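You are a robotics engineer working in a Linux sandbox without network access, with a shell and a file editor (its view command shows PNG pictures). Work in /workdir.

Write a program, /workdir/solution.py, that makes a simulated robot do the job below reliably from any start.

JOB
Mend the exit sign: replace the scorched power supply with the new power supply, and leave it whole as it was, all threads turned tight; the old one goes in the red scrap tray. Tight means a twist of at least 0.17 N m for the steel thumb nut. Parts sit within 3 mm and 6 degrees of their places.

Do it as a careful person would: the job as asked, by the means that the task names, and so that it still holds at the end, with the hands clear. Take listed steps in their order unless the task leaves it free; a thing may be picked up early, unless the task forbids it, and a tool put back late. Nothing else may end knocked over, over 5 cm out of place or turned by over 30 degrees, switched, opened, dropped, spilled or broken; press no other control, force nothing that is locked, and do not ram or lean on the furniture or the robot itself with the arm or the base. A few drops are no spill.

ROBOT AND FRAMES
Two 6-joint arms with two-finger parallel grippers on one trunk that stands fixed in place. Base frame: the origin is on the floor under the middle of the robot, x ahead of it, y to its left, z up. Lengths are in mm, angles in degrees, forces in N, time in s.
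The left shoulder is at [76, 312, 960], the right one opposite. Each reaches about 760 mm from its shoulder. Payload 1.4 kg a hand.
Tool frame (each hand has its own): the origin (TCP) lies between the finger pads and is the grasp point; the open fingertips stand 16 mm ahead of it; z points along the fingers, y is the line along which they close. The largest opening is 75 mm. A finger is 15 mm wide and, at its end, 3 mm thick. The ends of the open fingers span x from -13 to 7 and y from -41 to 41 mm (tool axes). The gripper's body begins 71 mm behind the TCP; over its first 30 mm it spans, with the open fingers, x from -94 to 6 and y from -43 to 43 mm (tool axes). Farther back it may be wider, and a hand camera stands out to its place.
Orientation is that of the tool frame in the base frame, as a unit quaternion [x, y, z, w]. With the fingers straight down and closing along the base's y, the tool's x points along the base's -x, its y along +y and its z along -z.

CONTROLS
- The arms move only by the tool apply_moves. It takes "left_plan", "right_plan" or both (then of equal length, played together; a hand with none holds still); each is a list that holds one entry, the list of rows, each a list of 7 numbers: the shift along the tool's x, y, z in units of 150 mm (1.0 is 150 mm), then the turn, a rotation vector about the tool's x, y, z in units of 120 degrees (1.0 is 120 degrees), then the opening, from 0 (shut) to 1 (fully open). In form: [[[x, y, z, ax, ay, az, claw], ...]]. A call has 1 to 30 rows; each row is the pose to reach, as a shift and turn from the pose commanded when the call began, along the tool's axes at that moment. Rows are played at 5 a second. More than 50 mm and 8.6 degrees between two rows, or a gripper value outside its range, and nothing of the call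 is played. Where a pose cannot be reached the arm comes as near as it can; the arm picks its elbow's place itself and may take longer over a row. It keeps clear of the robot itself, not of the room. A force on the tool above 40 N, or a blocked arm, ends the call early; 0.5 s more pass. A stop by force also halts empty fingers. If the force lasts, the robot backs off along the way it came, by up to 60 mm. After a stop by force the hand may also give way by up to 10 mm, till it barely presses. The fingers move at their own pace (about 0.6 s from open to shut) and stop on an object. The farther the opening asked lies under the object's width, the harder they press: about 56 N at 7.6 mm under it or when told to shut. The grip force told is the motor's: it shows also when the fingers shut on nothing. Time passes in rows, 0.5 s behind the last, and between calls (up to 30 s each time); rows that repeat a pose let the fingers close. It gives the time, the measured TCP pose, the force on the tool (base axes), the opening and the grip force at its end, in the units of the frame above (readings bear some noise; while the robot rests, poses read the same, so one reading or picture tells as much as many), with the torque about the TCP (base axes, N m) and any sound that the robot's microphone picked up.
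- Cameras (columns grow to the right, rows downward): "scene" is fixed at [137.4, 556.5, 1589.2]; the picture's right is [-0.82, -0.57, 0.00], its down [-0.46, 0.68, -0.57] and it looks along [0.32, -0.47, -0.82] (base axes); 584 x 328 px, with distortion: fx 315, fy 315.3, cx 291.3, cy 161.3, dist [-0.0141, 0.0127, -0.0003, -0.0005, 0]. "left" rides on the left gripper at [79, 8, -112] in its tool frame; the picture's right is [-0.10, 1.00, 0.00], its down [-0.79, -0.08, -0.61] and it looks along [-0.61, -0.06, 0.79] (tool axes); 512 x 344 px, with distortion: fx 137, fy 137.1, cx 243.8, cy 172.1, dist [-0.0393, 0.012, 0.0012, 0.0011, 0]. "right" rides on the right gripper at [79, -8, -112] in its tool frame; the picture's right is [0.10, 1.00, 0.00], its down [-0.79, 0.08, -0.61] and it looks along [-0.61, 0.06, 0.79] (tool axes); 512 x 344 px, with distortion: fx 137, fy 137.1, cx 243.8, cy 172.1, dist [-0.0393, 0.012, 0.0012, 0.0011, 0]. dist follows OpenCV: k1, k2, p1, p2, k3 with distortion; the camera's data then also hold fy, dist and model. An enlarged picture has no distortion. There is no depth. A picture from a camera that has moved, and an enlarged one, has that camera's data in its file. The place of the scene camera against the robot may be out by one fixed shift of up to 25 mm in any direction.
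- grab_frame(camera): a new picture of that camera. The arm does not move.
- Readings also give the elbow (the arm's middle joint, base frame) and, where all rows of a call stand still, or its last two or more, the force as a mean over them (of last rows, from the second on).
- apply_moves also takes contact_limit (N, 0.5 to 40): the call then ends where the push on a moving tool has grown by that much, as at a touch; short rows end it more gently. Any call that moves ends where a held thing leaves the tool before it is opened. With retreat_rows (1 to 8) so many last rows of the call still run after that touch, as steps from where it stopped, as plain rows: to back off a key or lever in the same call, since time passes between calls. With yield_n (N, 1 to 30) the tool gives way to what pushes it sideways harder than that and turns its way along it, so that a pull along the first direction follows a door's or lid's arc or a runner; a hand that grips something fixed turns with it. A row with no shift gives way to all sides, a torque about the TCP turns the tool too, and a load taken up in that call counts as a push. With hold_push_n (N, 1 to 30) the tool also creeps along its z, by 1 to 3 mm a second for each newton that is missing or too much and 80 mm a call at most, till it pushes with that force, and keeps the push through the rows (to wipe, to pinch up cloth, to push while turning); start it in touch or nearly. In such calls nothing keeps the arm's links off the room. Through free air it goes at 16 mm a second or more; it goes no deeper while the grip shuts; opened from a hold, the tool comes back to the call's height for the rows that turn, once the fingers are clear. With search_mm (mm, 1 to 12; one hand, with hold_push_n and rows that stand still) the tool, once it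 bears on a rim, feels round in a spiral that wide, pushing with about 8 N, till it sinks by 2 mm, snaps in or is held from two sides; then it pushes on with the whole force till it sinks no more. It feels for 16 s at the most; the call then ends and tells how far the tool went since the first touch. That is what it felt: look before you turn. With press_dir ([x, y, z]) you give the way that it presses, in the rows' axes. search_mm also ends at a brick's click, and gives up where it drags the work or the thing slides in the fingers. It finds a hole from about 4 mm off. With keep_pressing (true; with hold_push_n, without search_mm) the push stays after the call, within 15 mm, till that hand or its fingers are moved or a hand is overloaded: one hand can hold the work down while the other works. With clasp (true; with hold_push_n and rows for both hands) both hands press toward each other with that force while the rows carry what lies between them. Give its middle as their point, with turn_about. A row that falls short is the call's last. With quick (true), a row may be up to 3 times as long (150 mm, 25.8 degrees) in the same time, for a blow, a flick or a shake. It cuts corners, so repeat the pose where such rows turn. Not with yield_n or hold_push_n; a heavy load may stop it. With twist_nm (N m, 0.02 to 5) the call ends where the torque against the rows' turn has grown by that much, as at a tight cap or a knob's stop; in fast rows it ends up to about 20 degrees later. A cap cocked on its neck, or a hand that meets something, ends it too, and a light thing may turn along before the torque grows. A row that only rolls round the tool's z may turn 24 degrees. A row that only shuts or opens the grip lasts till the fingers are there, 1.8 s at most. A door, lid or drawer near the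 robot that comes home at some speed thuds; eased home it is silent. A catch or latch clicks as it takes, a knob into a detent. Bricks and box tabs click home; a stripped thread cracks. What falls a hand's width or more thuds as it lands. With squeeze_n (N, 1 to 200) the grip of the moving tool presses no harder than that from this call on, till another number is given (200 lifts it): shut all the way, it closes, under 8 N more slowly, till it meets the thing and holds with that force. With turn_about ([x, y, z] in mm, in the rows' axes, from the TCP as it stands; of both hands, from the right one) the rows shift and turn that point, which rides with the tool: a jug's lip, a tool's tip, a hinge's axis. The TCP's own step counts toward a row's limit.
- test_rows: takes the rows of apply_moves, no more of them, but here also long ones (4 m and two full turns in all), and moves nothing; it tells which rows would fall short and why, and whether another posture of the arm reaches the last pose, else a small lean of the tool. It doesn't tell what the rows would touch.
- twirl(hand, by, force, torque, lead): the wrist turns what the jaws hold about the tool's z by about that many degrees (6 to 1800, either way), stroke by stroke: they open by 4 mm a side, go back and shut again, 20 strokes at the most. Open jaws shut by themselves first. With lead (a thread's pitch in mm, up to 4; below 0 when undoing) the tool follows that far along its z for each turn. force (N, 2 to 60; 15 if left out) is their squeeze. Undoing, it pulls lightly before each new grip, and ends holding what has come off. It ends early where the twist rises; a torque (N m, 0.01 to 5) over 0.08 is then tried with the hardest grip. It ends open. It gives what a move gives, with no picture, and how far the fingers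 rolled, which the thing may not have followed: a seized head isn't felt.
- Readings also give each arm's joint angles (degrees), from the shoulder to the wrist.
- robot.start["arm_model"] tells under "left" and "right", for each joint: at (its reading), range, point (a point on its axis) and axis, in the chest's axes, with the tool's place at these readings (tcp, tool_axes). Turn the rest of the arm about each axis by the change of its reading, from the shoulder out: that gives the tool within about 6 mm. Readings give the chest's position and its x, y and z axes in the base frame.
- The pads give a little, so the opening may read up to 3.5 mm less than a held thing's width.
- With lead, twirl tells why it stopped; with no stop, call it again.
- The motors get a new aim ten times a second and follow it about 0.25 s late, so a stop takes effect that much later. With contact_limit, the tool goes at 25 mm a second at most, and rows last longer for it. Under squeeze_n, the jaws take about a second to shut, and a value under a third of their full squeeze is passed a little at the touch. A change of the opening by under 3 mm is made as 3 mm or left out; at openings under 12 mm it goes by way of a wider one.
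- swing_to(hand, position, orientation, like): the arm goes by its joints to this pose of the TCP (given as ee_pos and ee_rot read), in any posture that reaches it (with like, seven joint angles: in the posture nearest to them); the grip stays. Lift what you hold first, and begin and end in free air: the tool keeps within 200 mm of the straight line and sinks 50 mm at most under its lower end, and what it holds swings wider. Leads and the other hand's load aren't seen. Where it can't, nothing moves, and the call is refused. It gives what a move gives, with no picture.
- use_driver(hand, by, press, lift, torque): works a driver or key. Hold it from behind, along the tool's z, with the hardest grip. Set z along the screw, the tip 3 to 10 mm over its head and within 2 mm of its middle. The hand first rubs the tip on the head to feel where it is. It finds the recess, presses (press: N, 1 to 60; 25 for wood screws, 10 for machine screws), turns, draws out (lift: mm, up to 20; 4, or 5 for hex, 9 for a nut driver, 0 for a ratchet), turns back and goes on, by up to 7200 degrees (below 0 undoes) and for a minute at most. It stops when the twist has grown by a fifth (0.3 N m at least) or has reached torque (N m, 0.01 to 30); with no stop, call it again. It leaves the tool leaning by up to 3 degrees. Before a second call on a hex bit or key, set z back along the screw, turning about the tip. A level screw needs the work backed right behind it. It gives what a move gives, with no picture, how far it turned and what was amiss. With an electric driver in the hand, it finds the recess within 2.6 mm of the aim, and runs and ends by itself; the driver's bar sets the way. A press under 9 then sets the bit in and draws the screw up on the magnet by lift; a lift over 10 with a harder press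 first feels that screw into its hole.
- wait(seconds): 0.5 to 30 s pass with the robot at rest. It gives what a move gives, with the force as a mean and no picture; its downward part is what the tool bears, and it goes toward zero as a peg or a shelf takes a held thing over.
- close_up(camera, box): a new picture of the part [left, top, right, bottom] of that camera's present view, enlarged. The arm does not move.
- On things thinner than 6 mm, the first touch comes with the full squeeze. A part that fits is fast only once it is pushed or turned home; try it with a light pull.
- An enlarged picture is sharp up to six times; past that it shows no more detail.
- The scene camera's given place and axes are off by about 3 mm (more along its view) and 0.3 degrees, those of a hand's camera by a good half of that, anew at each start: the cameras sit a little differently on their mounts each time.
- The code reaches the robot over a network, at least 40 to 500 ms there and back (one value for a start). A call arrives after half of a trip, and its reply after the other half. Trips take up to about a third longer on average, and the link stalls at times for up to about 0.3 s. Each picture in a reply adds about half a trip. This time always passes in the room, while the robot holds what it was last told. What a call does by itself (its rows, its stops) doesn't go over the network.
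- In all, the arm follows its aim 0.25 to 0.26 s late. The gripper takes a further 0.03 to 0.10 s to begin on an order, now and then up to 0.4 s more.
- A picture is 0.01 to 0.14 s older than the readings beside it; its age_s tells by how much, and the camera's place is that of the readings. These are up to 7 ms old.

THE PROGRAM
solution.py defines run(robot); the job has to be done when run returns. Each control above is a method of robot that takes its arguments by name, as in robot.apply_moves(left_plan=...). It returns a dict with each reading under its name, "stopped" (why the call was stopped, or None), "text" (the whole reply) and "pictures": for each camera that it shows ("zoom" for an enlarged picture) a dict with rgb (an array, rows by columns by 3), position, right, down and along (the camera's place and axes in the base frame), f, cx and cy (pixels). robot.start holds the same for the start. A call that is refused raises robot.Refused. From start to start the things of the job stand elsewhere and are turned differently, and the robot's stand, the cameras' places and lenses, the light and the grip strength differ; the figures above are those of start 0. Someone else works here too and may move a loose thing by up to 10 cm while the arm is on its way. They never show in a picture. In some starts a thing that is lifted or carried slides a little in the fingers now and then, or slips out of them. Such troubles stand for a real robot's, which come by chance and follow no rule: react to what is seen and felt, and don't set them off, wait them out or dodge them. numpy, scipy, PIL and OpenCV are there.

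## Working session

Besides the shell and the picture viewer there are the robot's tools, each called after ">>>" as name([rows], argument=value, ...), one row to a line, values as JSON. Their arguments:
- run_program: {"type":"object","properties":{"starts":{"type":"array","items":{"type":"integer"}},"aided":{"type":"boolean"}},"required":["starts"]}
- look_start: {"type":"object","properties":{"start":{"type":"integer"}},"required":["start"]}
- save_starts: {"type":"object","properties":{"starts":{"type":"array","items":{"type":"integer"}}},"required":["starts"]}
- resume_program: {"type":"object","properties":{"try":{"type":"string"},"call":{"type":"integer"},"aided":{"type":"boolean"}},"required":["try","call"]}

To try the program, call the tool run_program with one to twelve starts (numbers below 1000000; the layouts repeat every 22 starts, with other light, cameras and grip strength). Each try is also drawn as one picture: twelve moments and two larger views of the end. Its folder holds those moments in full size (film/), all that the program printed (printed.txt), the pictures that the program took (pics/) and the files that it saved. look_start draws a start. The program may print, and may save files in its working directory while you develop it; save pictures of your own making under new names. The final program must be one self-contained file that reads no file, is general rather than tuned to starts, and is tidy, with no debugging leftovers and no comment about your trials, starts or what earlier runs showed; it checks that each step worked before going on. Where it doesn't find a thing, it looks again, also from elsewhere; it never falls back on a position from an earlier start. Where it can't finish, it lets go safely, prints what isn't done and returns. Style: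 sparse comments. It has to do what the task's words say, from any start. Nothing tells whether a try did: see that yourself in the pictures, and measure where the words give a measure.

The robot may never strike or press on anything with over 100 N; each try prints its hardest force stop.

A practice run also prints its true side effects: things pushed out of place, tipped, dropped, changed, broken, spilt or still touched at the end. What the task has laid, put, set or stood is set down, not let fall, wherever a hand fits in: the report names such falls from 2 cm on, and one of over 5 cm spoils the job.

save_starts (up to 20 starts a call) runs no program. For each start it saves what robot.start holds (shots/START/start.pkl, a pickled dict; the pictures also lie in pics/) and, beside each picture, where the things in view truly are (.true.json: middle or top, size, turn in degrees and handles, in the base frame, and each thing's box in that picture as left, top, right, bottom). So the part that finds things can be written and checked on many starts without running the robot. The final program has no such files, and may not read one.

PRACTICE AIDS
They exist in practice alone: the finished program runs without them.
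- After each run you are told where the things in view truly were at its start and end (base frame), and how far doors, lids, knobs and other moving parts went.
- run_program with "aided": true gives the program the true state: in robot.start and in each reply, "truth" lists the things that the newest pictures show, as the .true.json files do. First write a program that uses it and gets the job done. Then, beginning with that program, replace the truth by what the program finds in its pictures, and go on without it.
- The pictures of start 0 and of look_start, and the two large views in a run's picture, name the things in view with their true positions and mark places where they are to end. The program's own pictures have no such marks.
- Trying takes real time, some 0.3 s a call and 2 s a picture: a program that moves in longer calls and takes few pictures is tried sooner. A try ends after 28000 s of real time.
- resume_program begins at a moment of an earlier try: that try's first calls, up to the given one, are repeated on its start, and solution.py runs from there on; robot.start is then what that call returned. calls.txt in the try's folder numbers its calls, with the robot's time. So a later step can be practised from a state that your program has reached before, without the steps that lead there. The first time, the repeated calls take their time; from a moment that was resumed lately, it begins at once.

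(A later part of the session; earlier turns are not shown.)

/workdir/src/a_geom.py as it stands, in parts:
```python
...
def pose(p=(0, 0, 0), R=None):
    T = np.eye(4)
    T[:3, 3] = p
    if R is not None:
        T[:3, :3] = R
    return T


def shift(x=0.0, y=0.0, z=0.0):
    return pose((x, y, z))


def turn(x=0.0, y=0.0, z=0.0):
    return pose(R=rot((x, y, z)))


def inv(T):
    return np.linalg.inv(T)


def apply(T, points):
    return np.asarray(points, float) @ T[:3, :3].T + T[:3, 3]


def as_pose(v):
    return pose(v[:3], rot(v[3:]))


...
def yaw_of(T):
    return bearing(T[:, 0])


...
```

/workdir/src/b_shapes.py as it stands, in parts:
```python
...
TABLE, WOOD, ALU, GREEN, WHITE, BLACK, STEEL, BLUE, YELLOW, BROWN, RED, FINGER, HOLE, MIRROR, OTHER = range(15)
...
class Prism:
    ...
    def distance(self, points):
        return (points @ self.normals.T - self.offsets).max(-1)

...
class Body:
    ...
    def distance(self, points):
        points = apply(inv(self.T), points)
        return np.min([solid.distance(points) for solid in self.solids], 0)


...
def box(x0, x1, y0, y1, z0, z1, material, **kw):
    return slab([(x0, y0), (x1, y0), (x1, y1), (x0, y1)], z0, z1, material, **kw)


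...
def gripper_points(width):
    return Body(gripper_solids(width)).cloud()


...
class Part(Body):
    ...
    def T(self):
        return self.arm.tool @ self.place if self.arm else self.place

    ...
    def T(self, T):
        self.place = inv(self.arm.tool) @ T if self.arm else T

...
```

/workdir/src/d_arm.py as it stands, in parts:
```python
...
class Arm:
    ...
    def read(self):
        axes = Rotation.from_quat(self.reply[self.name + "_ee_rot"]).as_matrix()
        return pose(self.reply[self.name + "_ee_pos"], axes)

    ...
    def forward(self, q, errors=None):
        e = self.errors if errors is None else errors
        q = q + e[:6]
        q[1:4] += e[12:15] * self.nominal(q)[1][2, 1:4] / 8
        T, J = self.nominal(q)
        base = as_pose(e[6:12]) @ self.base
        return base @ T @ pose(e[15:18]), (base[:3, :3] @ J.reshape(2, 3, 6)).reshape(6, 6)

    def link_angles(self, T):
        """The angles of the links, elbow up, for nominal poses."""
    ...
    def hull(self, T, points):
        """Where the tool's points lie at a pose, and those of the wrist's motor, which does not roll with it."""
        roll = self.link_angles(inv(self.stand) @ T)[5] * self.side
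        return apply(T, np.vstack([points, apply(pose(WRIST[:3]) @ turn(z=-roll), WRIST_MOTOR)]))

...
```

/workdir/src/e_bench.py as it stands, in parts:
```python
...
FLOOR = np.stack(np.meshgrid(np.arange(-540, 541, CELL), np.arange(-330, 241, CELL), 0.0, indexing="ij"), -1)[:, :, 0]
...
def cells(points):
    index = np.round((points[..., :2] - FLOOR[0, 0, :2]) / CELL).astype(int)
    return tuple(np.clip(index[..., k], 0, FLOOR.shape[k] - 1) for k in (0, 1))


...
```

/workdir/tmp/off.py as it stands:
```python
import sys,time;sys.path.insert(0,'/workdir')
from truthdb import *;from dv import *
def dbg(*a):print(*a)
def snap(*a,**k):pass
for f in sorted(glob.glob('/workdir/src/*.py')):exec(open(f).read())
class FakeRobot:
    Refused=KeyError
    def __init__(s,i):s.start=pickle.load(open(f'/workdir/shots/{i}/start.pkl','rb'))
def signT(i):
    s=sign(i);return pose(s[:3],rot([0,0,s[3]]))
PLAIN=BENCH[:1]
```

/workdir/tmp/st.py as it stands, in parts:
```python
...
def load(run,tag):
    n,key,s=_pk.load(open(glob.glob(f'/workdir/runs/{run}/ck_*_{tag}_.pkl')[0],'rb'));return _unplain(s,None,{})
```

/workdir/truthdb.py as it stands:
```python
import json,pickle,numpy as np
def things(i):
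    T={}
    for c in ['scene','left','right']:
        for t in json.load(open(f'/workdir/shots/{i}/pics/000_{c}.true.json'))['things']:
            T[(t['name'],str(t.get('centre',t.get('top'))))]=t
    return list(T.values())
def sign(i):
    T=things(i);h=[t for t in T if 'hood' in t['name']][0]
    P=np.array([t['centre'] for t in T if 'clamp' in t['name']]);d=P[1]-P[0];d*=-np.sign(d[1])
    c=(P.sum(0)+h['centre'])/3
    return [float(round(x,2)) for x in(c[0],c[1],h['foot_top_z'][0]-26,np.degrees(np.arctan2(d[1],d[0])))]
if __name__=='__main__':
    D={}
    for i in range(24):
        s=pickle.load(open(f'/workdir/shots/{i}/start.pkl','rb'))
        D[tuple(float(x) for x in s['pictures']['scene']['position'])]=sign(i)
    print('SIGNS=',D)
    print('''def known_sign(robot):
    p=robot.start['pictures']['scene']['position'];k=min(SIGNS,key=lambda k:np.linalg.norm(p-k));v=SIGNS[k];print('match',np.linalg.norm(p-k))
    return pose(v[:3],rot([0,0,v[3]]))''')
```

```bash
cd /workdir; python3 sm.py 048
```

```text
048_start113 taps 3 1 2 1 4 1 | seat 0.3 0.8 0.7 0.3 5.7 6.4 | fin 0.8 0.5 0.7 0.7 1.1 | tight 0.47 0.58 | push 10 18 | label -0.24 -1.92 -2.09 -2.0 -0.19 -0.15 -0.22 -1.99 -2.12 -1.91 | badlooks 0 | low
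    [155]pop; [181]snap
048_start114 taps 10 7 1 2 3 2 | seat 0.1 0.7 0.6 0.7 6.1 6.1 | fin 0.5 0.8 0.7 1.1 0.6 | tight 0.4 0.4 | push 10 | label -0.26 -1.76 -1.44 -1.14 -0.12 -0.13 -0.21 -1.16 -0.85 -1.76 | badlooks 0 | low
    [149]pop; [188]snap
048_start115 taps 1 1 1 1 1 1 1 | seat 0.2 3.0 1.2 0.5 0.8 6.4 6.0 | fin 1.0 1.5 0.9 0.8 0.8 | tight 0.48 0.39 | push 10 18 | label -0.19 -2.24 0.0 -2.42 -0.17 -0.17 -0.22 -0.33 -0.32 -0.35 -2.42 0.0 -2.25 -1.23 -1.06 -1.36 | badlooks 0 | low 204:nut0.51
    [154]pop; [188]snap; [206]the hood does not sit in its place
048_start116 taps 3 1 1 1 2 1 | seat 0.1 0.5 0.2 0.5 5.8 6.0 | fin 0.8 0.3 0.6 0.6 0.2 | tight 0.35 0.43 | push 10 18 26 32 | label -0.22 -2.29 0.0 -2.32 -0.2 -0.22 -0.25 -2.32 0.0 -2.33 | badlooks 1 | low
    [153]pop; [183]snap
048_start117 taps 2 1 1 2 3 7 | seat 0.2 0.9 0.6 0.7 5.6 6.4 | fin 0.5 0.6 1.1 0.8 0.6 | tight 0.36 0.44 | push 10 | label 0.28 -1.81 -1.96 -1.65 -0.2 -0.22 -0.19 -0.16 -0.24 -0.29 -1.64 -1.95 -1.82 | badlooks 0 | low
    [147]pop; [193]snap
048_start118 taps 1 1 1 2 6 1 | seat 0.2 0.5 0.9 0.8 5.8 6.7 | fin 0.4 0.4 0.9 0.6 0.5 | tight 0.34 0.36 | push 10 18 | label 0.23 -2.04 -2.15 -2.5 -0.26 -0.22 -0.28 -0.32 -0.35 -0.29 -2.49 -2.1 -2.11 | badlooks 0 | low
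    [149]pop; [182]snap
048_start119 taps 1 1 1 2 3 1 | seat 0.2 0.4 0.6 0.5 6.2 6.0 | fin 0.7 0.7 0.6 0.4 0.3 | tight 0.45 0.39 | push 10 | label -0.22 -1.39 -1.15 -1.22 -0.27 -0.21 -0.2 -1.23 -0.9 -1.38 | badlooks 3 | low
    [154]pop; [174]snap
048_start120 taps 1 1 1 1 3 2 | seat 0.5 0.5 0.4 0.3 6.0 6.3 | fin 0.9 0.4 0.6 0.5 0.5 | tight 0.41 0.42 | push 10 18 | label -0.19 -1.89 -1.97 -1.89 -0.2 -0.17 -0.23 -1.89 -2.08 -1.83 | badlooks 0 | low
    [153]pop; [174]snap
048_start121 taps 1 2 1 1 2 2 | seat 0.5 1.2 0.8 0.7 6.5 5.8 | fin 0.8 1.0 0.5 0.4 0.6 | tight 0.35 0.42 | push 10 | label -0.2 -1.19 -0.89 -1.02 -0.09 -0.13 -0.08 -0.18 -1.06 -0.64 -1.19 | badlooks 0 | low
    [153]pop; [175]snap
048_start122 taps 1 1 1 2 2 2 | seat 0.2 1.3 0.6 0.5 5.8 6.5 | fin 1.1 1.2 1.4 0.9 0.6 | tight 0.47 0.38 | push 10 | label 0.27 -1.94 -2.08 -2.21 -0.27 -0.2 -0.27 -2.26 -1.92 -1.92 | badlooks 0 | low 258:nut0.6
    [150]pop; [170]snap
```

View /workdir/runs/048_start119/film.png

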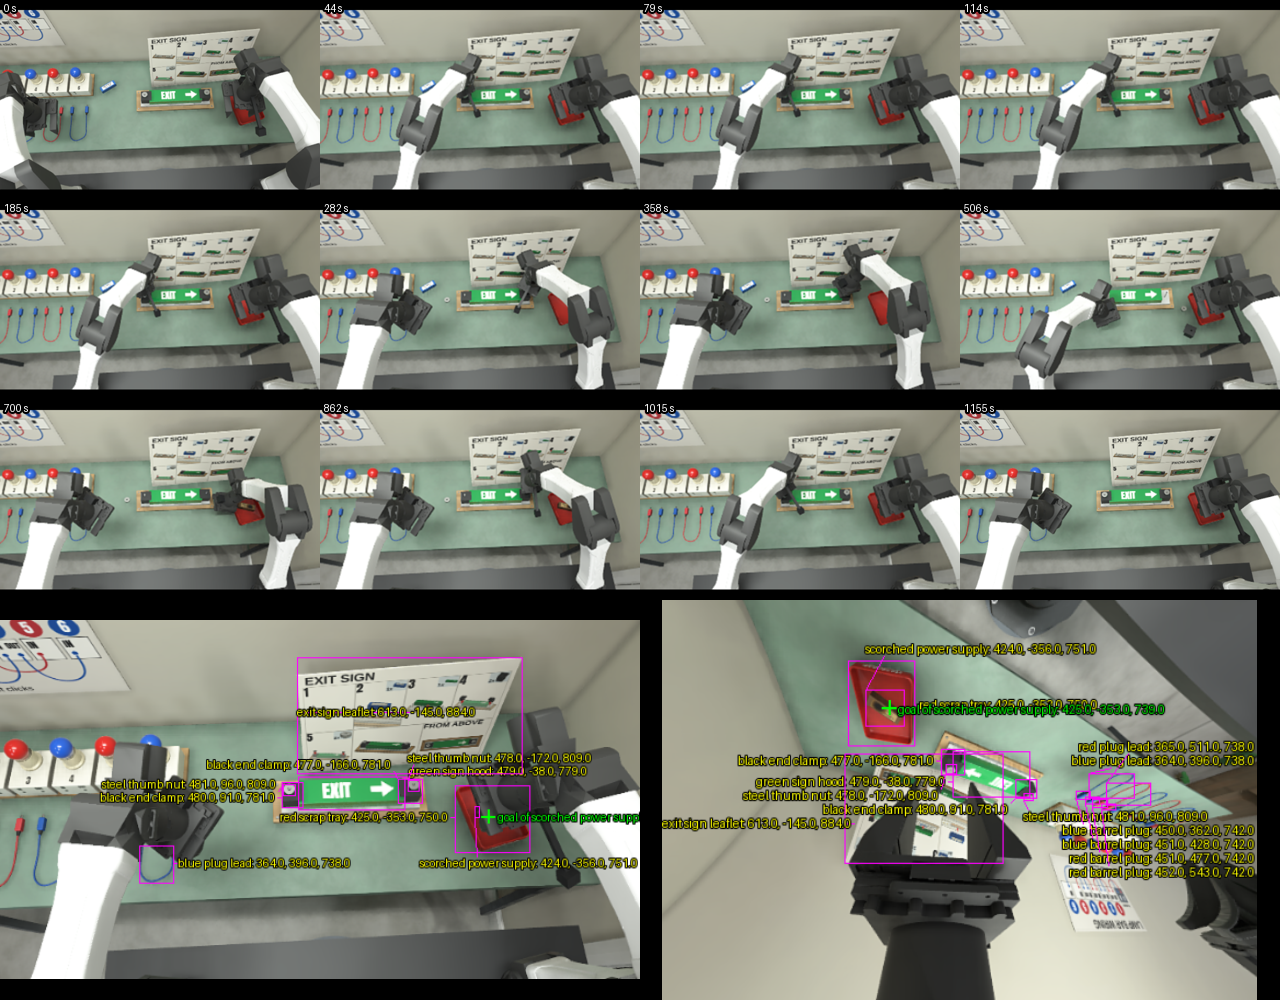

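View /workdir/runs/048_start122/film.png

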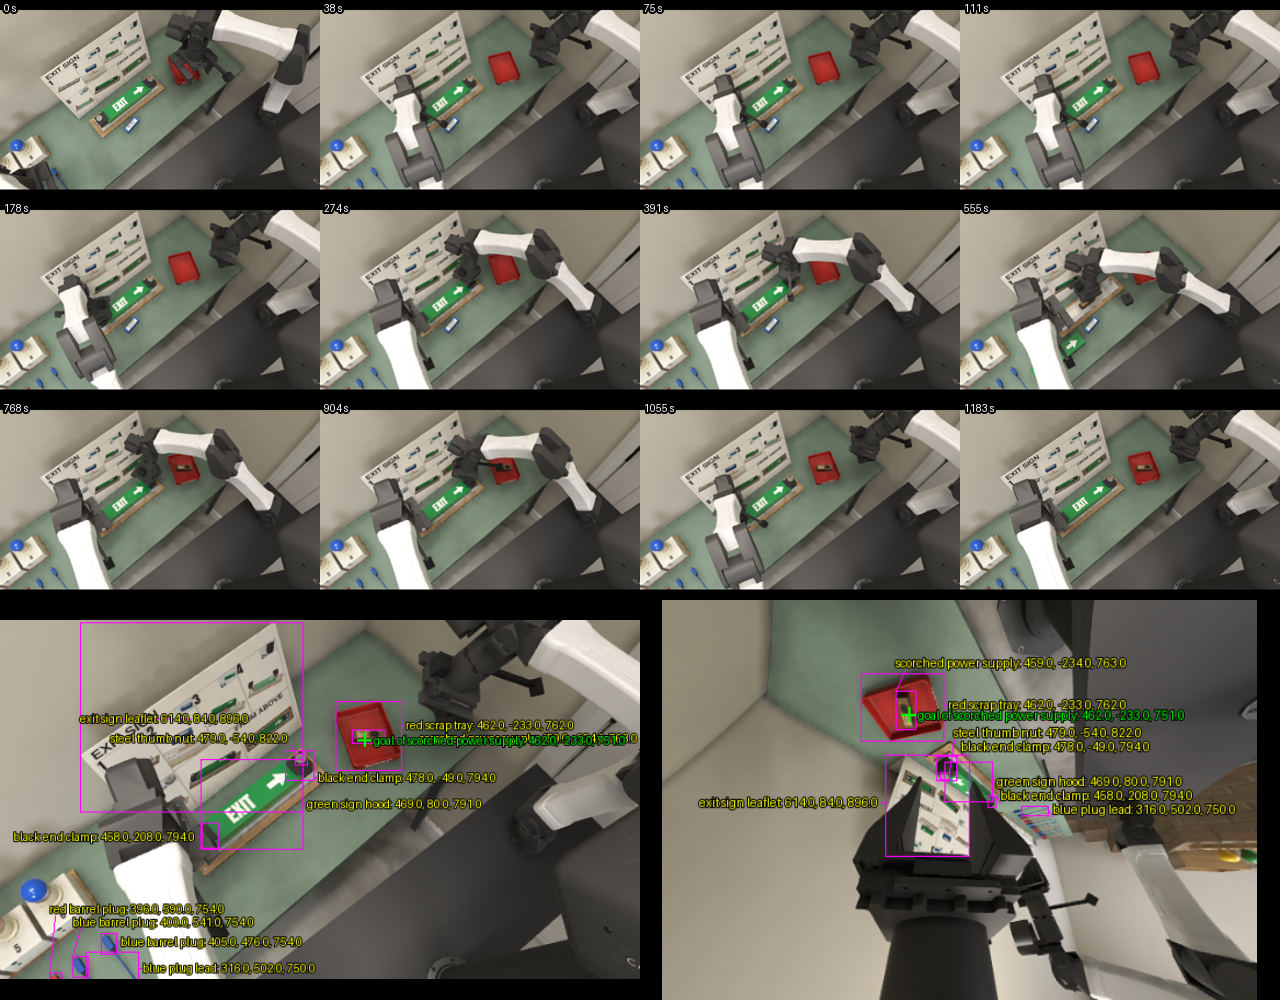

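```bash
cd /workdir && cat g.sh fv.py | head -60; ls runs/048_start119 runs/048_start119/film; grep -n "seated\|final\|plan \|stroke.*array\|route" runs/048_start119/dbg.txt | cut -c1-200 | head -70
```

```text
#!/bin/bash
# g.sh RUN lo hi [width]
awk -v lo=$2 -v hi=$3 '{n=substr($1,2)+0; if(n>=lo&&n<=hi)print}' /workdir/runs/$1/dbg.txt | sed 's/ t [0-9.]* p .* F / F /; s/  */ /g; s/array//g; s/\(look [0-9.]* [0-9]*\) [a-z]* \[[^]]*\]/\1/' | cut -c1-${4:-130}
exec(open('/workdir/tmp/off.py').read())
def fits(r):
    f=open(rdir(r)+'/fits.pkl','rb');L=[]
    while True:
        try:L.append(pickle.load(f))
        except EOFError:return L
def zooms(r):
    Z=sorted(glob.glob(rdir(r)+'/pics/*zoom.png'),key=lambda f:int(f.split('/')[-1].split('_')[0]))
    n=sum(l[1]=='close_up' for l in load(r));return Z[len(Z)-n:]
def args(d,Z):
    d=dict(d);d.pop('call');P=[]
    for i,T in d['pictures']:
        p=Picture(pic(Z[i]));p.T=T;P.append(p)
    d['pictures']=P
    for k in('bodies','others','carried'):d[k]=[Body(globals()[b] if isinstance(b,str) else laid(globals()[b[0]],b[1]) if isinstance(b,tuple) else gripper_solids(b),T) for b,T in d[k]]
    return d
if __name__=='__main__':
    ims=[]
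    for a in sys.argv[1:]:
        if a[0]=='r':L=fits(a[1:]);Z=zooms(a[1:]);r=a;continue
        d=args(L[int(a)],Z);F=Fit(**d)
        for p in d['pictures']:ims.append(draw(p,[F],1.5 if len(sys.argv)<7 else 1,f'{r} {a} {F.share:.2f} {F.count}'))
    save(ims,2 if len(sys.argv)<7 else 3)
runs/048_start119:
calls.txt
chart_21_survey.png
ck_112_s3_.pkl
ck_123_s4_.pkl
ck_135_s5_.pkl
ck_147_s6_.pkl
ck_160_s7_.pkl
ck_177_s8_.pkl
ck_192_s9_.pkl
ck_207_s10_.pkl
ck_21_s1_.pkl
ck_224_s11_.pkl
ck_242_s12_.pkl
ck_298_s13_.pkl
ck_313_s14_.pkl
ck_368_s15_.pkl
ck_381_s16_.pkl
ck_68_s2_.pkl
dbg.txt
film
film.png
fits.pkl
log.pkl
pics
printed.txt
solution.py

runs/048_start119/film:
00_0s.png
01_44s.png
02_79s.png
03_114s.png
04_185s.png
05_282s.png
06_358s.png
07_506s.png
08_700s.png
09_862s.png
10_1015s.png
11_1155s.png
7:[10] route inf 297.19 300 0
9:[11] route inf 294.49 300 0
17:[21] plan new supply 4.8 22 [('left', array([-13.,  -0.,  26.]), 20, array([0., 0.]), 0, -90)]
18:[21] plan hood 2.91 22 [('right', array([13., -0., 33.]), 20, array([  72., -102.]), 0, 90)]
19:[21] plan scorched supply 0.02 22 [('right', array([ 3., -0., 26.]), 20, array([315., -53.]), -17, 73)]
23:[21] route inf 117.4 300 0
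46:[63] plan left thumb nut 1.77 22 [('left', array([ 2., -4., 22.]), 20, array([-216.,    6.]), -120, -92)]
47:[63] route inf 123.64 300 0
57:[68] route inf 47.08 300 0
59:[69] route inf 117.4 300 0
81:[107] plan right thumb nut 2.1 22 [('right', array([-3., -1., 20.]), 20, array([216., -54.]), 150, 82)]
82:[107] route inf 105.94 300 0
91:[112] plan right end clamp 3.16 22 [('right', array([-3., -0., 39.]), 20, array([ 228., -162.]), 150, 60)]
92:[112] route inf 46.58 300 0
99:[118] route inf 99.84 300 0
108:[123] plan left end clamp 1.95 22 [('left', array([-3., -0., 39.]), 20, array([-144., -102.]), 15, -75)]
109:[123] route inf 73.75 300 0
111:[124] route inf 117.4 300 0
118:[130] route inf 121.98 300 0
127:[135] plan hood 2.91 22 [('right', array([13., -0., 33.]), 20, array([  72., -102.]), 0, 90)]
128:[135] route inf 75.13 300 0
130:[136] route inf 97.6 300 0
139:[142] route inf 123.55 300 0
149:[147] plan scorched supply 0.02 22 [('right', array([ 3., -0., 26.]), 20, array([315., -53.]), -17, 73)]
150:[147] route inf 68.43 300 0
158:[154] route inf 117.56 300 0
169:[160] plan new supply 4.88 22 [('left', array([-14.,  -0.,  26.]), 25, array([0., 0.]), 0, -90)]
170:[160] route inf 60.13 300 0
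172:[161] route inf 75.45 300 0
181:[167] route inf 106.06 300 0
194:[177] seated [ 0.09  0.1  -0.14  0.01  0.03  0.22] []
197:[177] plan hood 0.73 22 [('right', array([13., -0., 33.]), 20, array([0., 0.]), 0, 90)]
198:[177] route inf 76.8 300 0
200:[178] route inf 71.57 300 0
209:[184] route inf 122.37 300 0
220:[192] seated [-0.43 -0.03  0.09 -0.02 -0.05  0.03] []
223:[192] plan left end clamp 0.12 22 [('left', array([-3., -0., 39.]), 20, array([-134.,    0.]), 0, -90)]
224:[192] route inf 93.6 300 0
226:[193] route inf 76.28 300 0
233:[199] route -106.66 51.47 300 0
243:[207] seated [-0.2  -0.43 -0.36  0.33 -0.41  0.4 ] []
246:[207] plan right end clamp 0.01 22 [('right', array([-3., -0., 39.]), 20, array([134.,   0.]), 180, 90)]
247:[207] route inf 113.93 300 0
249:[208] route inf 76.48 300 0
256:[214] route inf 106.43 300 0
269:[224] seated [ 0.   -0.41 -0.19  0.14  0.17 -0.72] []
272:[224] plan right thumb nut 0.06 22 [('right', array([-3., -2., 20.]), 20, array([134.,   0.]), 150, 90)]
273:[224] route inf 58.38 300 0
280:[230] route -53.12 30.85 300 0
296:[242] seated [-0.06 -0.11  6.18  0.01 -0.04 -0.  ] []
300:[242] route inf 118.66 300 0
346:[298] plan left thumb nut 0.0 22 [('left', array([ 2., -3., 20.]), 20, array([-134.,    0.]), -120, -90)]
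347:[298] route inf 113.45 300 0
349:[299] route inf 50.37 300 0
356:[305] route inf 112.04 300 0
366:[313] seated [ 0.01 -0.05  5.96 -0.    0.01  0.  ] []
370:[313] route inf 119.15 300 0
415:[368] route inf 113.68 300 0
420:[373] final hood [-0.08  0.65  0.05  0.62 -0.07 -0.12]
422:[375] final left end clamp [-0.57 -0.37  0.03  0.13  0.04  0.83]
424:[377] final right end clamp [ 0.55 -0.15 -0.02  0.27 -0.24 -0.71]
426:[379] final left thumb nut [ 0.01 -0.01  0.38 -0.01  0.07 -0.  ]
428:[381] final right thumb nut [-0.27  0.16  0.14 -0.14  0.03  0.02]
```

```bash
cd /workdir && sed -n '190,194p' runs/048_start119/dbg.txt | cut -c1-160; grep -B1 "final left thumb" runs/048_start122/dbg.txt | cut -c1-160; grep "stroke.*\(left\|right\)" runs/048_start119/dbg.txt | cut -c1-120
python3 - <<'E'
import cv2,glob,numpy as np
F=sorted(glob.glob('runs/048_start119/film/*'))
a=cv2.imread(F[0],0).astype(np.float32);print(a.shape)
for f in F:
    b=cv2.imread(f,0).astype(np.float32)
    out=[]
    for (x0,y0,x1,y1) in[(275,40,335,62),(380,35,430,60)]:
        s,r=cv2.phaseCorrelate(a[y0:y1,x0:x1].copy(),b[y0:y1,x0:x1].copy(),cv2.createHanningWindow((x1-x0,y1-y0),cv2.CV_32F))
        out+=[np.round(s,2),round(r,2)]
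    print(f[-12:],out)
E
```

```text
[174] push 10 [-2.76 -0.4  -1.53  0.07  0.37  0.13] t 593.9 p [-18.49  -0.24  42.39] q [ 34.4  63.4  54.1  50.4  68.7 -57.3] lag [-0.04  5.12  1.89  3.41  2.25 
[177]   fit176 look 0.98 307 left [1.7  1.62 1.15 0.29 0.24 0.29] [-0.68 -1.06 -1.61  0.14  0.29 -0.02]
[177]   fit177 new supply 1.0 77 [ 0.09  0.1  -0.14  0.01  0.03  0.22]
[177] label 4.85 5.05
[177] seated [ 0.09  0.1  -0.14  0.01  0.03  0.22] []
[370]   fit257 left thumb nut 0.85 36 [ 0.49  0.46  0.58  0.07  0.07 -0.01]
[370] final left thumb nut [ 0.49  0.46  0.58  0.07  0.07 -0.01]
[21] stroke -167.51 left 20 [-119   28]
[68] stroke -167.47 right 20 [-35 112]
[242] stroke -167.47 right 20 [-35 112]
[313] stroke -167.47 left 20 [-112   35]
(400, 640)
lm/00_0s.png [array([-0., -0.]), 1.0, array([-0. ,  0.5]), 1.0]
m/01_44s.png [array([-0.04, -0.2 ]), 0.92, array([0.07, 0.52]), 1.07]
m/02_79s.png [array([ 0.04, -0.17]), 0.86, array([-0.22,  0.58]), 1.01]
/03_114s.png [array([ 0.1 , -0.18]), 0.92, array([-0.07,  0.6 ]), 0.97]
/04_185s.png [array([ 0.1 , -0.06]), 0.89, array([0.26, 0.57]), 1.01]
/05_282s.png [array([-0.06, -0.1 ]), 0.94, array([0.17, 0.39]), 0.98]
/06_358s.png [array([-0.11,  0.02]), 0.95, array([0.15, 0.45]), 0.92]
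/07_506s.png [array([ 0.13, -0.05]), 0.86, array([0.19, 0.51]), 0.93]
/08_700s.png [array([0.08, 0.1 ]), 0.89, array([0.13, 0.48]), 0.98]
/09_862s.png [array([ 0.14, -0.08]), 0.9, array([0.04, 0.63]), 0.99]
10_1015s.png [array([-0.06, -0.24]), 0.98, array([0.1 , 0.61]), 0.96]
11_1155s.png [array([ 0.1 , -0.05]), 0.93, array([0.08, 0.4 ]), 1.03]
```

```bash
cd /workdir && python3 fv.py r48_119 177 r48_122 257; python3 - <<'E'
import cv2,glob,numpy as np
F=sorted(glob.glob('runs/048_start119/film/*'))
a=cv2.imread(F[0],0).astype(np.float32)
for f in F:
    b=cv2.imread(f,0).astype(np.float32)
    out=[]
    for (x0,y0,x1,y1) in[(300,68,364,92),(400,70,464,110)]:
        s,r=cv2.phaseCorrelate(a[y0:y1,x0:x1].copy(),b[y0:y1,x0:x1].copy(),cv2.createHanningWindow((x1-x0,y1-y0),cv2.CV_32F))
        out+=[np.round(s,2),round(r,2)]
    print(f[-12:],out)
E
```

```text
lm/00_0s.png [array([-0.,  0.]), 1.0, array([0., 0.]), 1.0]
m/01_44s.png [array([-0.16, -0.  ]), 1.08, array([-0.03,  0.13]), 1.02]
m/02_79s.png [array([-0.13, -0.04]), 1.08, array([0.  , 0.22]), 1.01]
/03_114s.png [array([-0.15,  0.04]), 1.07, array([0.09, 0.18]), 1.01]
/04_185s.png [array([ 0.01, -0.44]), 1.18, array([-0.05,  0.14]), 1.01]
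/05_282s.png [array([-0.16, -0.03]), 1.07, array([-0.01,  0.07]), 0.97]
/06_358s.png [array([-0.15, -0.02]), 1.08, array([-0.11,  0.02]), 0.52]
/07_506s.png [array([-0.19,  0.02]), 1.06, array([0.02, 0.14]), 1.03]
/08_700s.png [array([ 1.65, -1.8 ]), 0.97, array([ 1.4 , -0.94]), 1.08]
/09_862s.png [array([ 1.59, -1.85]), 1.01, array([ 1.49, -1.08]), 1.06]
10_1015s.png [array([ 1.59, -1.77]), 1.01, array([ 1.45, -0.98]), 1.04]
11_1155s.png [array([ 2.3 , -1.95]), 0.7, array([ 1.52, -1.  ]), 0.83]
```

View /workdir/tmp/m1.png

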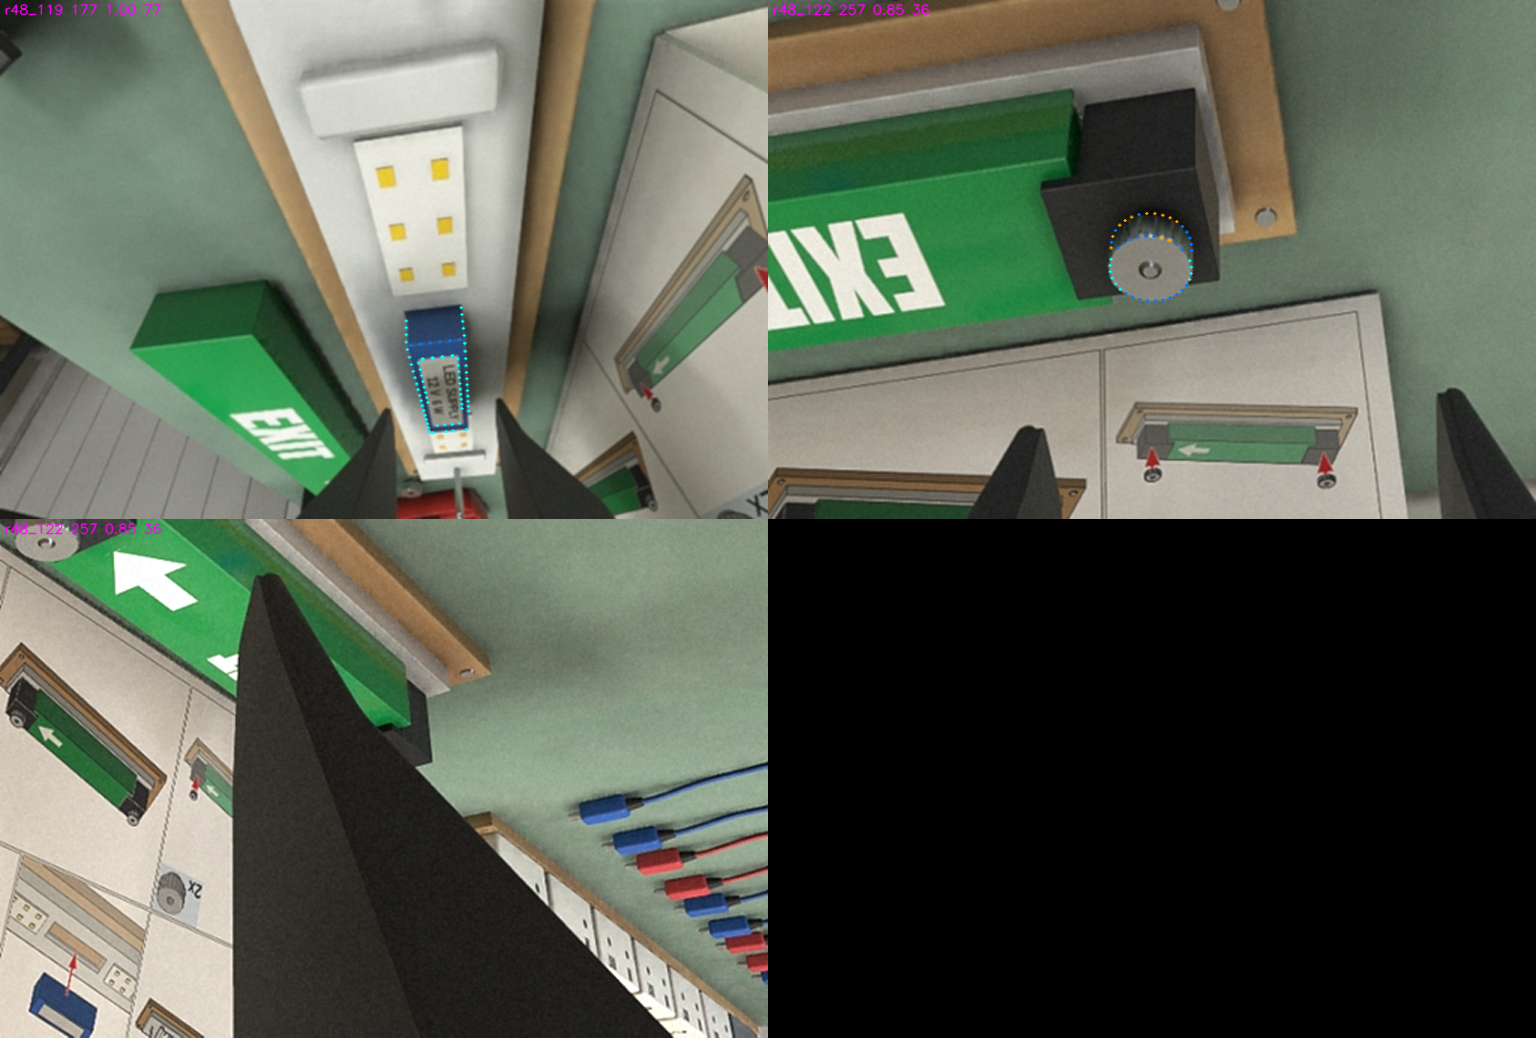

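```bash
cd /workdir && cat tmp/off.py tmp/st.py tmp/q1.py; ./g.sh 048_start119 160 174 150; sed -n '160,176p' runs/048_start119/calls.txt | cut -c1-100
```

```text
import sys,time;sys.path.insert(0,'/workdir')
from truthdb import *;from dv import *
def dbg(*a):print(*a)
def snap(*a,**k):pass
for f in sorted(glob.glob('/workdir/src/*.py')):exec(open(f).read())
class FakeRobot:
    Refused=KeyError
    def __init__(s,i):s.start=pickle.load(open(f'/workdir/shots/{i}/start.pkl','rb'))
def signT(i):
    s=sign(i);return pose(s[:3],rot([0,0,s[3]]))
PLAIN=BENCH[:1]
# load a checkpoint offline: J=load('042_start101','s3')
exec(open('/workdir/tmp/off.py').read())
import pickle as _pk
_s=open('/workdir/dev.py').read();exec(_s[_s.index('def _unplain'):_s.index('def ckpt')])
np.set_printoptions(precision=1,suppress=True,linewidth=200)
def load(run,tag):
    n,key,s=_pk.load(open(glob.glob(f'/workdir/runs/{run}/ck_*_{tag}_.pkl')[0],'rb'));return _unplain(s,None,{})
import pickle,sys,numpy as np
np.set_printoptions(precision=1,suppress=True,linewidth=200)
f=open(f'/workdir/runs/{sys.argv[1]}/log.pkl','rb');a=sys.argv[4]
while True:
    try:n,name,kw,r=pickle.load(f)
    except EOFError:break
    if int(sys.argv[2])<=n<=int(sys.argv[3]) and name!='close_up':
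        print(n,name,[ (k,len(v[0])) for k,v in kw.items() if 'plan' in k],r.get('time'),(r.get('stopped') or '')[:30],r[a+'_ee_pos'],r[a+'_joint angles'],r[a+'_contact_force'],r[a+'_width'])
[160] fit162 look 0.52 50 [-0.56 0.49 0.5 0.06 0.1 -0.01]
[160] fit164 scorched supply 0.86 68 [ 0.63 -0.23 -0.5 0.02 0.04 0.27]
[160] CKPT s7_
[160] DONE put the scorched supply in the tray cpu 50.9 time 564.1
[160] plan new supply 4.88 22 [('left', ([-14., -0., 26.]), 25, ([0., 0.]), 0, -90)]
[160] route inf 60.13 300 0
[161] arrived [-1.55 0.44 -3.66 -0.73 -0.13 0.06]
[161] route inf 75.45 300 0
[162] arrived [ 1.35 -0.61 -0.55 -0.17 -0.08 -0.03]
[163] fit166 look 0.97 231 [ 2.92 0.59 1.03 0.03 -0.11 -0.16]
[163] fit167 new supply 0.82 122 [ 0.55 0.19 -0.18 0.03 -0.05 -0.27]
[163] label 4.61 4.88
[165] fit169 look 0.98 204 [ 1.3 -0.07 0.78 0.04 -0.09 -0.12]
[165] fit170 new supply 0.8 147 [-0.24 0.35 -0.11 -0.05 0.05 -0.3 ]
[165] label 4.27 4.48
[165] reach new supply [1.53 1.55 0.77]
[167] route inf 106.06 300 0
[168] arrived [-0.02 0.76 2.11 0.51 -0.32 -0.12]
[169] fit172 look 1.0 297 [-2.27 0.8 -1.45 0.2 0.33 0.17]
[169] fit173 new supply 0.93 66 [-0.82 -0.02 0.4 0.05 -0.26 0.28]
[172] fit174 look 1.0 297 [-2.29 1.51 -0.14 0.27 0.17 0.28]
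[172] fit175 new supply 1.0 61 [-0.02 -0.06 -0.37 -0.05 0.41 0.27]
[172] sunk 4.12 [-0.37 -0.06 -1.28 0.48 -0.47 -0.09]
[173] down [-1.09 1.83 2.04 0.22 -0.04 0.15] F [4.0, -2.7, 1.1] T [0.05, 0.0, 0.02] w 23.4 34.6 
[174] !! apply_moves snap None None
[174] push 10 [-2.76 -0.4 -1.53 0.07 0.37 0.13] F [5.1, -2.2, 14.0] T [0.14, 0.28, -0.06] w 23.4 34.4 ('heard', 'snap')
160 564.2 s close_up
161 569.4 s apply_moves
162 574.4 s apply_moves
163 574.5 s close_up
164 577.0 s apply_moves
165 577.0 s close_up
166 579.2 s apply_moves
167 580.8 s apply_moves
168 587.2 s apply_moves
169 587.3 s close_up
170 588.7 s apply_moves
171 590.9 s apply_moves
172 590.9 s close_up
173 592.5 s apply_moves
174 593.9 s apply_moves
175 595.3 s apply_moves
176 597.7 s apply_moves
```

View /workdir/runs/048_start119/chart_21_survey.png

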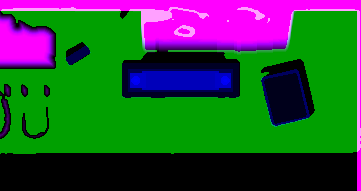

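```bash
cd /workdir && grep -n "def gripper_solids" -B8 -A28 src/b_shapes.py; cat > tmp/lf.py <<'E'
exec(open('/workdir/tmp/st.py').read())
run=sys.argv[1];J=load(run,sys.argv[2]);lo,hi=int(sys.argv[3]),int(sys.argv[4])
cx,cy,yaw=map(float,sys.argv[5:8])
L=Body([box(-210,210,-1,60,-152,152,OTHER)],shift(cx,cy,149)@turn(z=yaw)@turn(x=-19))
f=open(f'/workdir/runs/{run}/log.pkl','rb');last={}
while True:
    try:n,name,kw,r=pickle.load(f)
    except EOFError:break
    if name=='apply_moves' and lo<=n<=hi:
        for arm in J.arms:
            if arm.name+'_plan' in kw:
                rows=np.array(kw[arm.name+'_plan'][0]);S=[as_pose(np.r_[v[:3]*150,v[3:6]*120]) for v in rows]
                end=pose(r[arm.name+'_ee_pos'],Rotation.from_quat(r[arm.name+'_ee_rot']).as_matrix())
                best=(1e9,)
                for k,s in enumerate(S):
                    N=end@inv(S[-1])@s;q=arm.zero+arm.link_angles(N)-arm.link_angles(arm.home);T=arm.forward(q)[0]
                    P=gripper_points(50);H=arm.hull(T,P);d=L.distance(H);i=d.argmin()
                    if d[i]<best[0]:best=(d[i],k,len(S),H[i],apply(inv(T),H[i]),T[:3,3],yaw_of(T))
                if best[0]<60:print(n,r['time'],arm.name,*[np.round(b) for b in best])
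E
python3 tmp/lf.py 048_start119 s8 135 216 100 133 4
```

```text
167-
168-# Cross-sections of a finger in the tool frame: z, front x, back x, inner y, outer y.
169-FINGER_SECTIONS = [(16, 2.5, -0.8, 0, 1.5), (14.5, 6, -5.4, 0, 3.0), (11, 6, -9.3, 0, 3.3), (-5, 6, -21.4, -0.1, 6.3),
170-                   (-9, 6, -26.2, 0.5, 6.5), (-25, 6, -40.5, 1.4, 12.8), (-45, 6, -64.4, 4.4, 21.3),
171-                   (-52, 6, -94, 3, 26), (-71, 6, -94, 3, 27)]
172-
173-
174-@functools.lru_cache(maxsize=64)
175:def gripper_solids(width):
176-    solids = [box(-94, 6, -50, 50, -101, -68, FINGER, traced=False),
177-              disc(-44, 0, 30, -200, -101, FINGER, count=8, traced=False),
178-              box(64, 108, -28, 28, -144, -98, FINGER, traced=False)]
179-    for side in (-1, 1):
180-        cuts = [[(x, side * (width / 2 + y), z)
181-                 for x, y in ((front, inner), (front, outer), (back, outer), (back, inner))]
182-                for z, front, back, inner, outer in FINGER_SECTIONS]
183-        solids += [Prism(a, b, FINGER, traced=a[0][2] > -40) for a, b in zip(cuts, cuts[1:])]
184-    return solids
185-
186-
187-@functools.lru_cache(maxsize=16)
188-def gripper_points(width):
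189-    return Body(gripper_solids(width)).cloud()
190-
191-
192-FINGERS_DOWN = pose(R=[[0, -1, 0], [-1, 0, 0], [0, 0, -1]])
193-
194-
195-def hand(point, yaw, pitch, lean=0.0):
196-    """The tool's pose with the middle of its pads at the point. At yaw 0 the camera is on the robot's side."""
197-    return pose(point) @ turn(z=yaw) @ turn(y=lean) @ FINGERS_DOWN @ turn(y=-pitch) @ shift(z=-10)
198-
199-
200-# The ways a part may lie: tipped about x or y after a turn about z.
201-UPRIGHT = (0, 0, 0)
202-LIES = {BLACK: [(0, 73, 0), (0, -90, 0), (0, 90, 90), (0, -90, 90), (0, 180, 0)],
203-        STEEL: [(0, 42, 0), (0, 90, 0), (0, 180, 0)], BLUE: [(90, 0, 0), (180, 0, 0)],
139 525.2 right 48.0 7 8 [ -9.  97. 217.] [ -74.  -97. -142.] [12. -0. 59.] 0.0
141 527.2 right 47.0 0 1 [ -8.  97. 214.] [ -74.  -97. -142.] [13.  0. 55.] 0.0
142 529.2 right 46.0 0 7 [ -8.  97. 211.] [ -74.  -97. -142.] [14. -2. 54.] -0.0
143 533.7 right 59.0 0 19 [ -9.  98. 254.] [ -74.  -97. -142.] [11.  2. 94.] 0.0
148 543.0 right 54.0 9 11 [-19.  97. 239.] [ -76.  -96. -142.] [ 3.  1. 80.] -0.0
150 545.4 right 45.0 7 8 [-22.  95. 205.] [ -77.  -96. -142.] [ 2. -1. 46.] -0.0
152 547.9 right 44.0 0 1 [-22.  96. 205.] [ -77.  -96. -142.] [ 2. -1. 46.] -0.0
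153 549.6 right 40.0 0 6 [-21.  96. 191.] [ -77.  -96. -142.] [ 3. -1. 32.] -0.0
154 552.0 right 47.0 0 9 [-22.  96. 216.] [ -77.  -96. -142.] [ 1.  1. 56.] -0.0
168 587.2 left 9.0 15 29 [-106.  124.  194.] [-94.  51. -52.] [-155.   57.  109.] -165.0
170 588.7 left 48.0 2 3 [-17. 101. 231.] [ -74.  100. -166.] [-16.  -2.  51.] 180.0
171 590.9 left 47.0 7 8 [-14. 101. 226.] [ -74.  100. -166.] [-13.  -1.  46.] 180.0
173 592.5 left 48.0 3 4 [-42.  51.  91.] [  6.  51. -52.] [-15.  -0.  46.] 179.0
174 593.9 left 48.0 3 4 [-43.  49.  87.] [  6.  51. -52.] [-16.  -2.  43.] 179.0
175 595.3 left 37.0 0 4 [-24.  92. 174.] [ -74.  100. -167.] [-36. -25.   2.] -178.0
176 597.7 left 45.0 0 8 [-19.  98. 213.] [ -74.  100. -166.] [-18.  -5.  33.] -180.0
178 603.9 left 59.0 0 25 [-36.  56. 136.] [  6.  51. -52.] [-9.  5. 91.] 178.0
185 619.2 right 54.0 19 20 [ -8.  95. 230.] [ -75.  -96. -142.] [15. -3. 72.] -0.0
187 620.7 right 49.0 2 3 [ -6.  97. 221.] [ -73.  -97. -142.] [17. -2. 64.] 0.0
188 622.9 right 45.0 7 8 [ -7.  99. 213.] [ -73.  -97. -142.] [14.  0. 56.] 0.0
190 624.3 right 45.0 0 3 [ -8.  98. 211.] [ -74.  -97. -142.] [14. -1. 54.] -0.0
191 626.7 right 42.0 0 8 [ -8.  96. 197.] [ -74.  -97. -142.] [16. -5. 42.] -0.0
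193 632.5 right 58.0 1 23 [-15. 101. 258.] [ -74.  -97. -142.] [  7.   4. 100.] 1.0
200 647.0 left 58.0 11 15 [-128.  101.  284.] [ -62.  100. -142.] [-139.    1.  130.] 180.0
202 648.5 left 55.0 2 3 [-132.  102.  278.] [ -62.  100. -142.] [-140.    1.  124.] -180.0
203 650.7 left 48.0 7 8 [-132.  103.  260.] [ -62.  100. -142.] [-140.   -0.  108.] -179.0
205 654.6 left 37.0 14 15 [-129.  100.  216.] [ -62.   99. -142.] [-137.   -2.   63.] -180.0
206 657.4 left 31.0 0 10 [-129.   99.  193.] [ -63.   99. -142.] [-141.   -8.   43.] -179.0
208 662.8 left 55.0 0 21 [-126.  103.  279.] [ -62.  100. -142.] [-134.    4.  124.] 179.0
```

```bash
cd /workdir && cat truthdb.py | head -30; grep -n "leaflet" kin.py | cut -c1-220; cat > tmp/lf2.py <<'E'
exec(open('/workdir/tmp/st.py').read())
import json
def dbg(*a):pass
for d in sorted(glob.glob('/workdir/runs/04[378]_*')):
    run=d.split('/')[-1];i=int(run.split('start')[1])%22;J=load(run,'s1');lf=None
    for f in glob.glob(f'/workdir/shots/{i}/pics/*.true.json')+glob.glob(f'/workdir/shots/{i+22}/pics/*.true.json'):
        t=json.load(open(f));t=t if isinstance(t,list) else t.get('things',t)
        for e in t:
            if 'leaflet' in str(e.get('name')):lf=e
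    c=J.clutter.copy();c[c>900]=0
    fr=[]
    for X in(-200,-100,0,100,200):
        col=c[cells(np.array([X,0,0]))[0]];k=np.argmax((col>=150)&(FLOOR[0,:,1]>50));fr.append(int(FLOOR[0,k,1]) if k else None)
    if lf:
        p=apply(inv(signT(i)),lf['middle']);ya=[v for k,v in lf.items() if 'turn' in k][0]-sign(i)[3]
        print(run,i,'true',p.round(),round(ya),'chart Y at z150 minus true',[None if y is None or abs(X-p[0])>215 else round(y-p[1]-np.tan(np.radians(ya))*(X-p[0])) for X,y in zip((-200,-100,0,100,200),fr)])
    else:print(run,i,fr)
E
python3 tmp/lf2.py
```

```text
import json,pickle,numpy as np
def things(i):
    T={}
    for c in ['scene','left','right']:
        for t in json.load(open(f'/workdir/shots/{i}/pics/000_{c}.true.json'))['things']:
            T[(t['name'],str(t.get('centre',t.get('top'))))]=t
    return list(T.values())
def sign(i):
    T=things(i);h=[t for t in T if 'hood' in t['name']][0]
    P=np.array([t['centre'] for t in T if 'clamp' in t['name']]);d=P[1]-P[0];d*=-np.sign(d[1])
    c=(P.sum(0)+h['centre'])/3
    return [float(round(x,2)) for x in(c[0],c[1],h['foot_top_z'][0]-26,np.degrees(np.arctan2(d[1],d[0])))]
if __name__=='__main__':
    D={}
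    for i in range(24):
        s=pickle.load(open(f'/workdir/shots/{i}/start.pkl','rb'))
        D[tuple(float(x) for x in s['pictures']['scene']['position'])]=sign(i)
    print('SIGNS=',D)
    print('''def known_sign(robot):
    p=robot.start['pictures']['scene']['position'];k=min(SIGNS,key=lambda k:np.linalg.norm(p-k));v=SIGNS[k];print('match',np.linalg.norm(p-k))
    return pose(v[:3],rot([0,0,v[3]]))''')
63:            if 'leaflet' in t['name']:leaf=TTraceback (most recent call last):
  File "/workdir/tmp/lf2.py", line 15, in <module>
    p=apply(inv(signT(i)),lf['middle']);ya=[v for k,v in lf.items() if 'turn' in k][0]-sign(i)[3]
                          ~~^^^^^^^^^^
KeyError: 'middle'
```

```bash
cd /workdir && sed -i "s/lf\['middle'\]/lf['centre']/" tmp/lf2.py && python3 -c "
from truthdb import *
print([t for t in things(9) if 'leaflet' in t['name']])"; python3 tmp/lf2.py; sed -n 55,80p kin.py | cut -c1-260
```

```text
[]
                l=p.lie;T=p.T@turn(*np.clip(l[:2],(-60,-68),(60,68)));p.lay(UPRIGHT if 180 not in l else tuple(x//2 for x in l));T=level(T);T[2,3]=0;p.T=T;p.found=True
        if s.bare.any():return
        leaf=shift(s.rng.uniform(-40,40),130)
        for t in things(s.i):
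            if 'centre' not in t or 'yaw' not in t:continue
            T=inv(s.S)@pose(t['centre'])@turn(z=t['yaw']);T[2,3]=0
            if t['name']=='new power supply':s.new.T,s.new.found=T,True
            if t['name']=='red scrap tray':s.tray.T,s.tray.found=T@turn(z=90),True
            if 'leaflet' in t['name']:leaf=T
        s.clutter=guess_heights(relief([Body([box(-215,215,-48,200,0,1,0)],leaf),Body([box(-540,-372,40,240,0,1,0)])])>0)
        D=[d for d in sorted(glob.glob('runs/0[3-9]*')) if int(d.split('start')[1])%22==s.i and glob.glob(d+'/chart_[12]?_*')]
        if D:
            im=cv2.imread(sorted(glob.glob(D[-1]+'/chart_[12]?_*'))[0])[::-1].transpose(1,0,2)
            s.clutter=guess_heights((widen(np.float32(im[...,2]>0),3)>0)&(im[...,1]==0)&(FLOOR[...,0]<520))
        s.clutter[(FLOOR[...,:2]>(525,206)).any(-1)]=1000
        for a in s.arms:a.walls=np.array([531,212.])
        s.bare=(FLOOR[...,1]>-212)&(widen(s.heights(),3)==0)&(FLOOR[...,0]>-385)&(FLOOR[...,1]<200)&(apply(s.S,FLOOR)[...,0]>130)
RETRIES=2
seed,move=int(sys.argv[1]),int(sys.argv[2])
for i in list(map(int,sys.argv[3:])) or range(22):
    t=time.time();LOG.clear();J=K(R(i));J.i,J.S,J.rng,J.move,J.rows,J.worst=i,signT(i),np.random.default_rng(seed*100+i),move,0,999;res='ok'
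    try:
        for name,*f in J.steps():J.attempt(*f)
    except Trouble as e:res='FAILED '+name+str([f.name for f in __import__('traceback').extract_tb(e.__traceback__)[2:]])
    if 'cheapest' in res or "'plan'" in res:
        p=f[1] if len(f)>1 else J.new;cr=J.crowding(p)Traceback (most recent call last):
  File "/workdir/tmp/lf2.py", line 15, in <module>
    p=apply(inv(signT(i)),lf['centre']);ya=[v for k,v in lf.items() if 'turn' in k][0]-sign(i)[3]
                                           ~~~~~~~~~~~~~~~~~~~~~~~~~~~~~~~~~~~~~~~~^^^
IndexError: list index out of range
```

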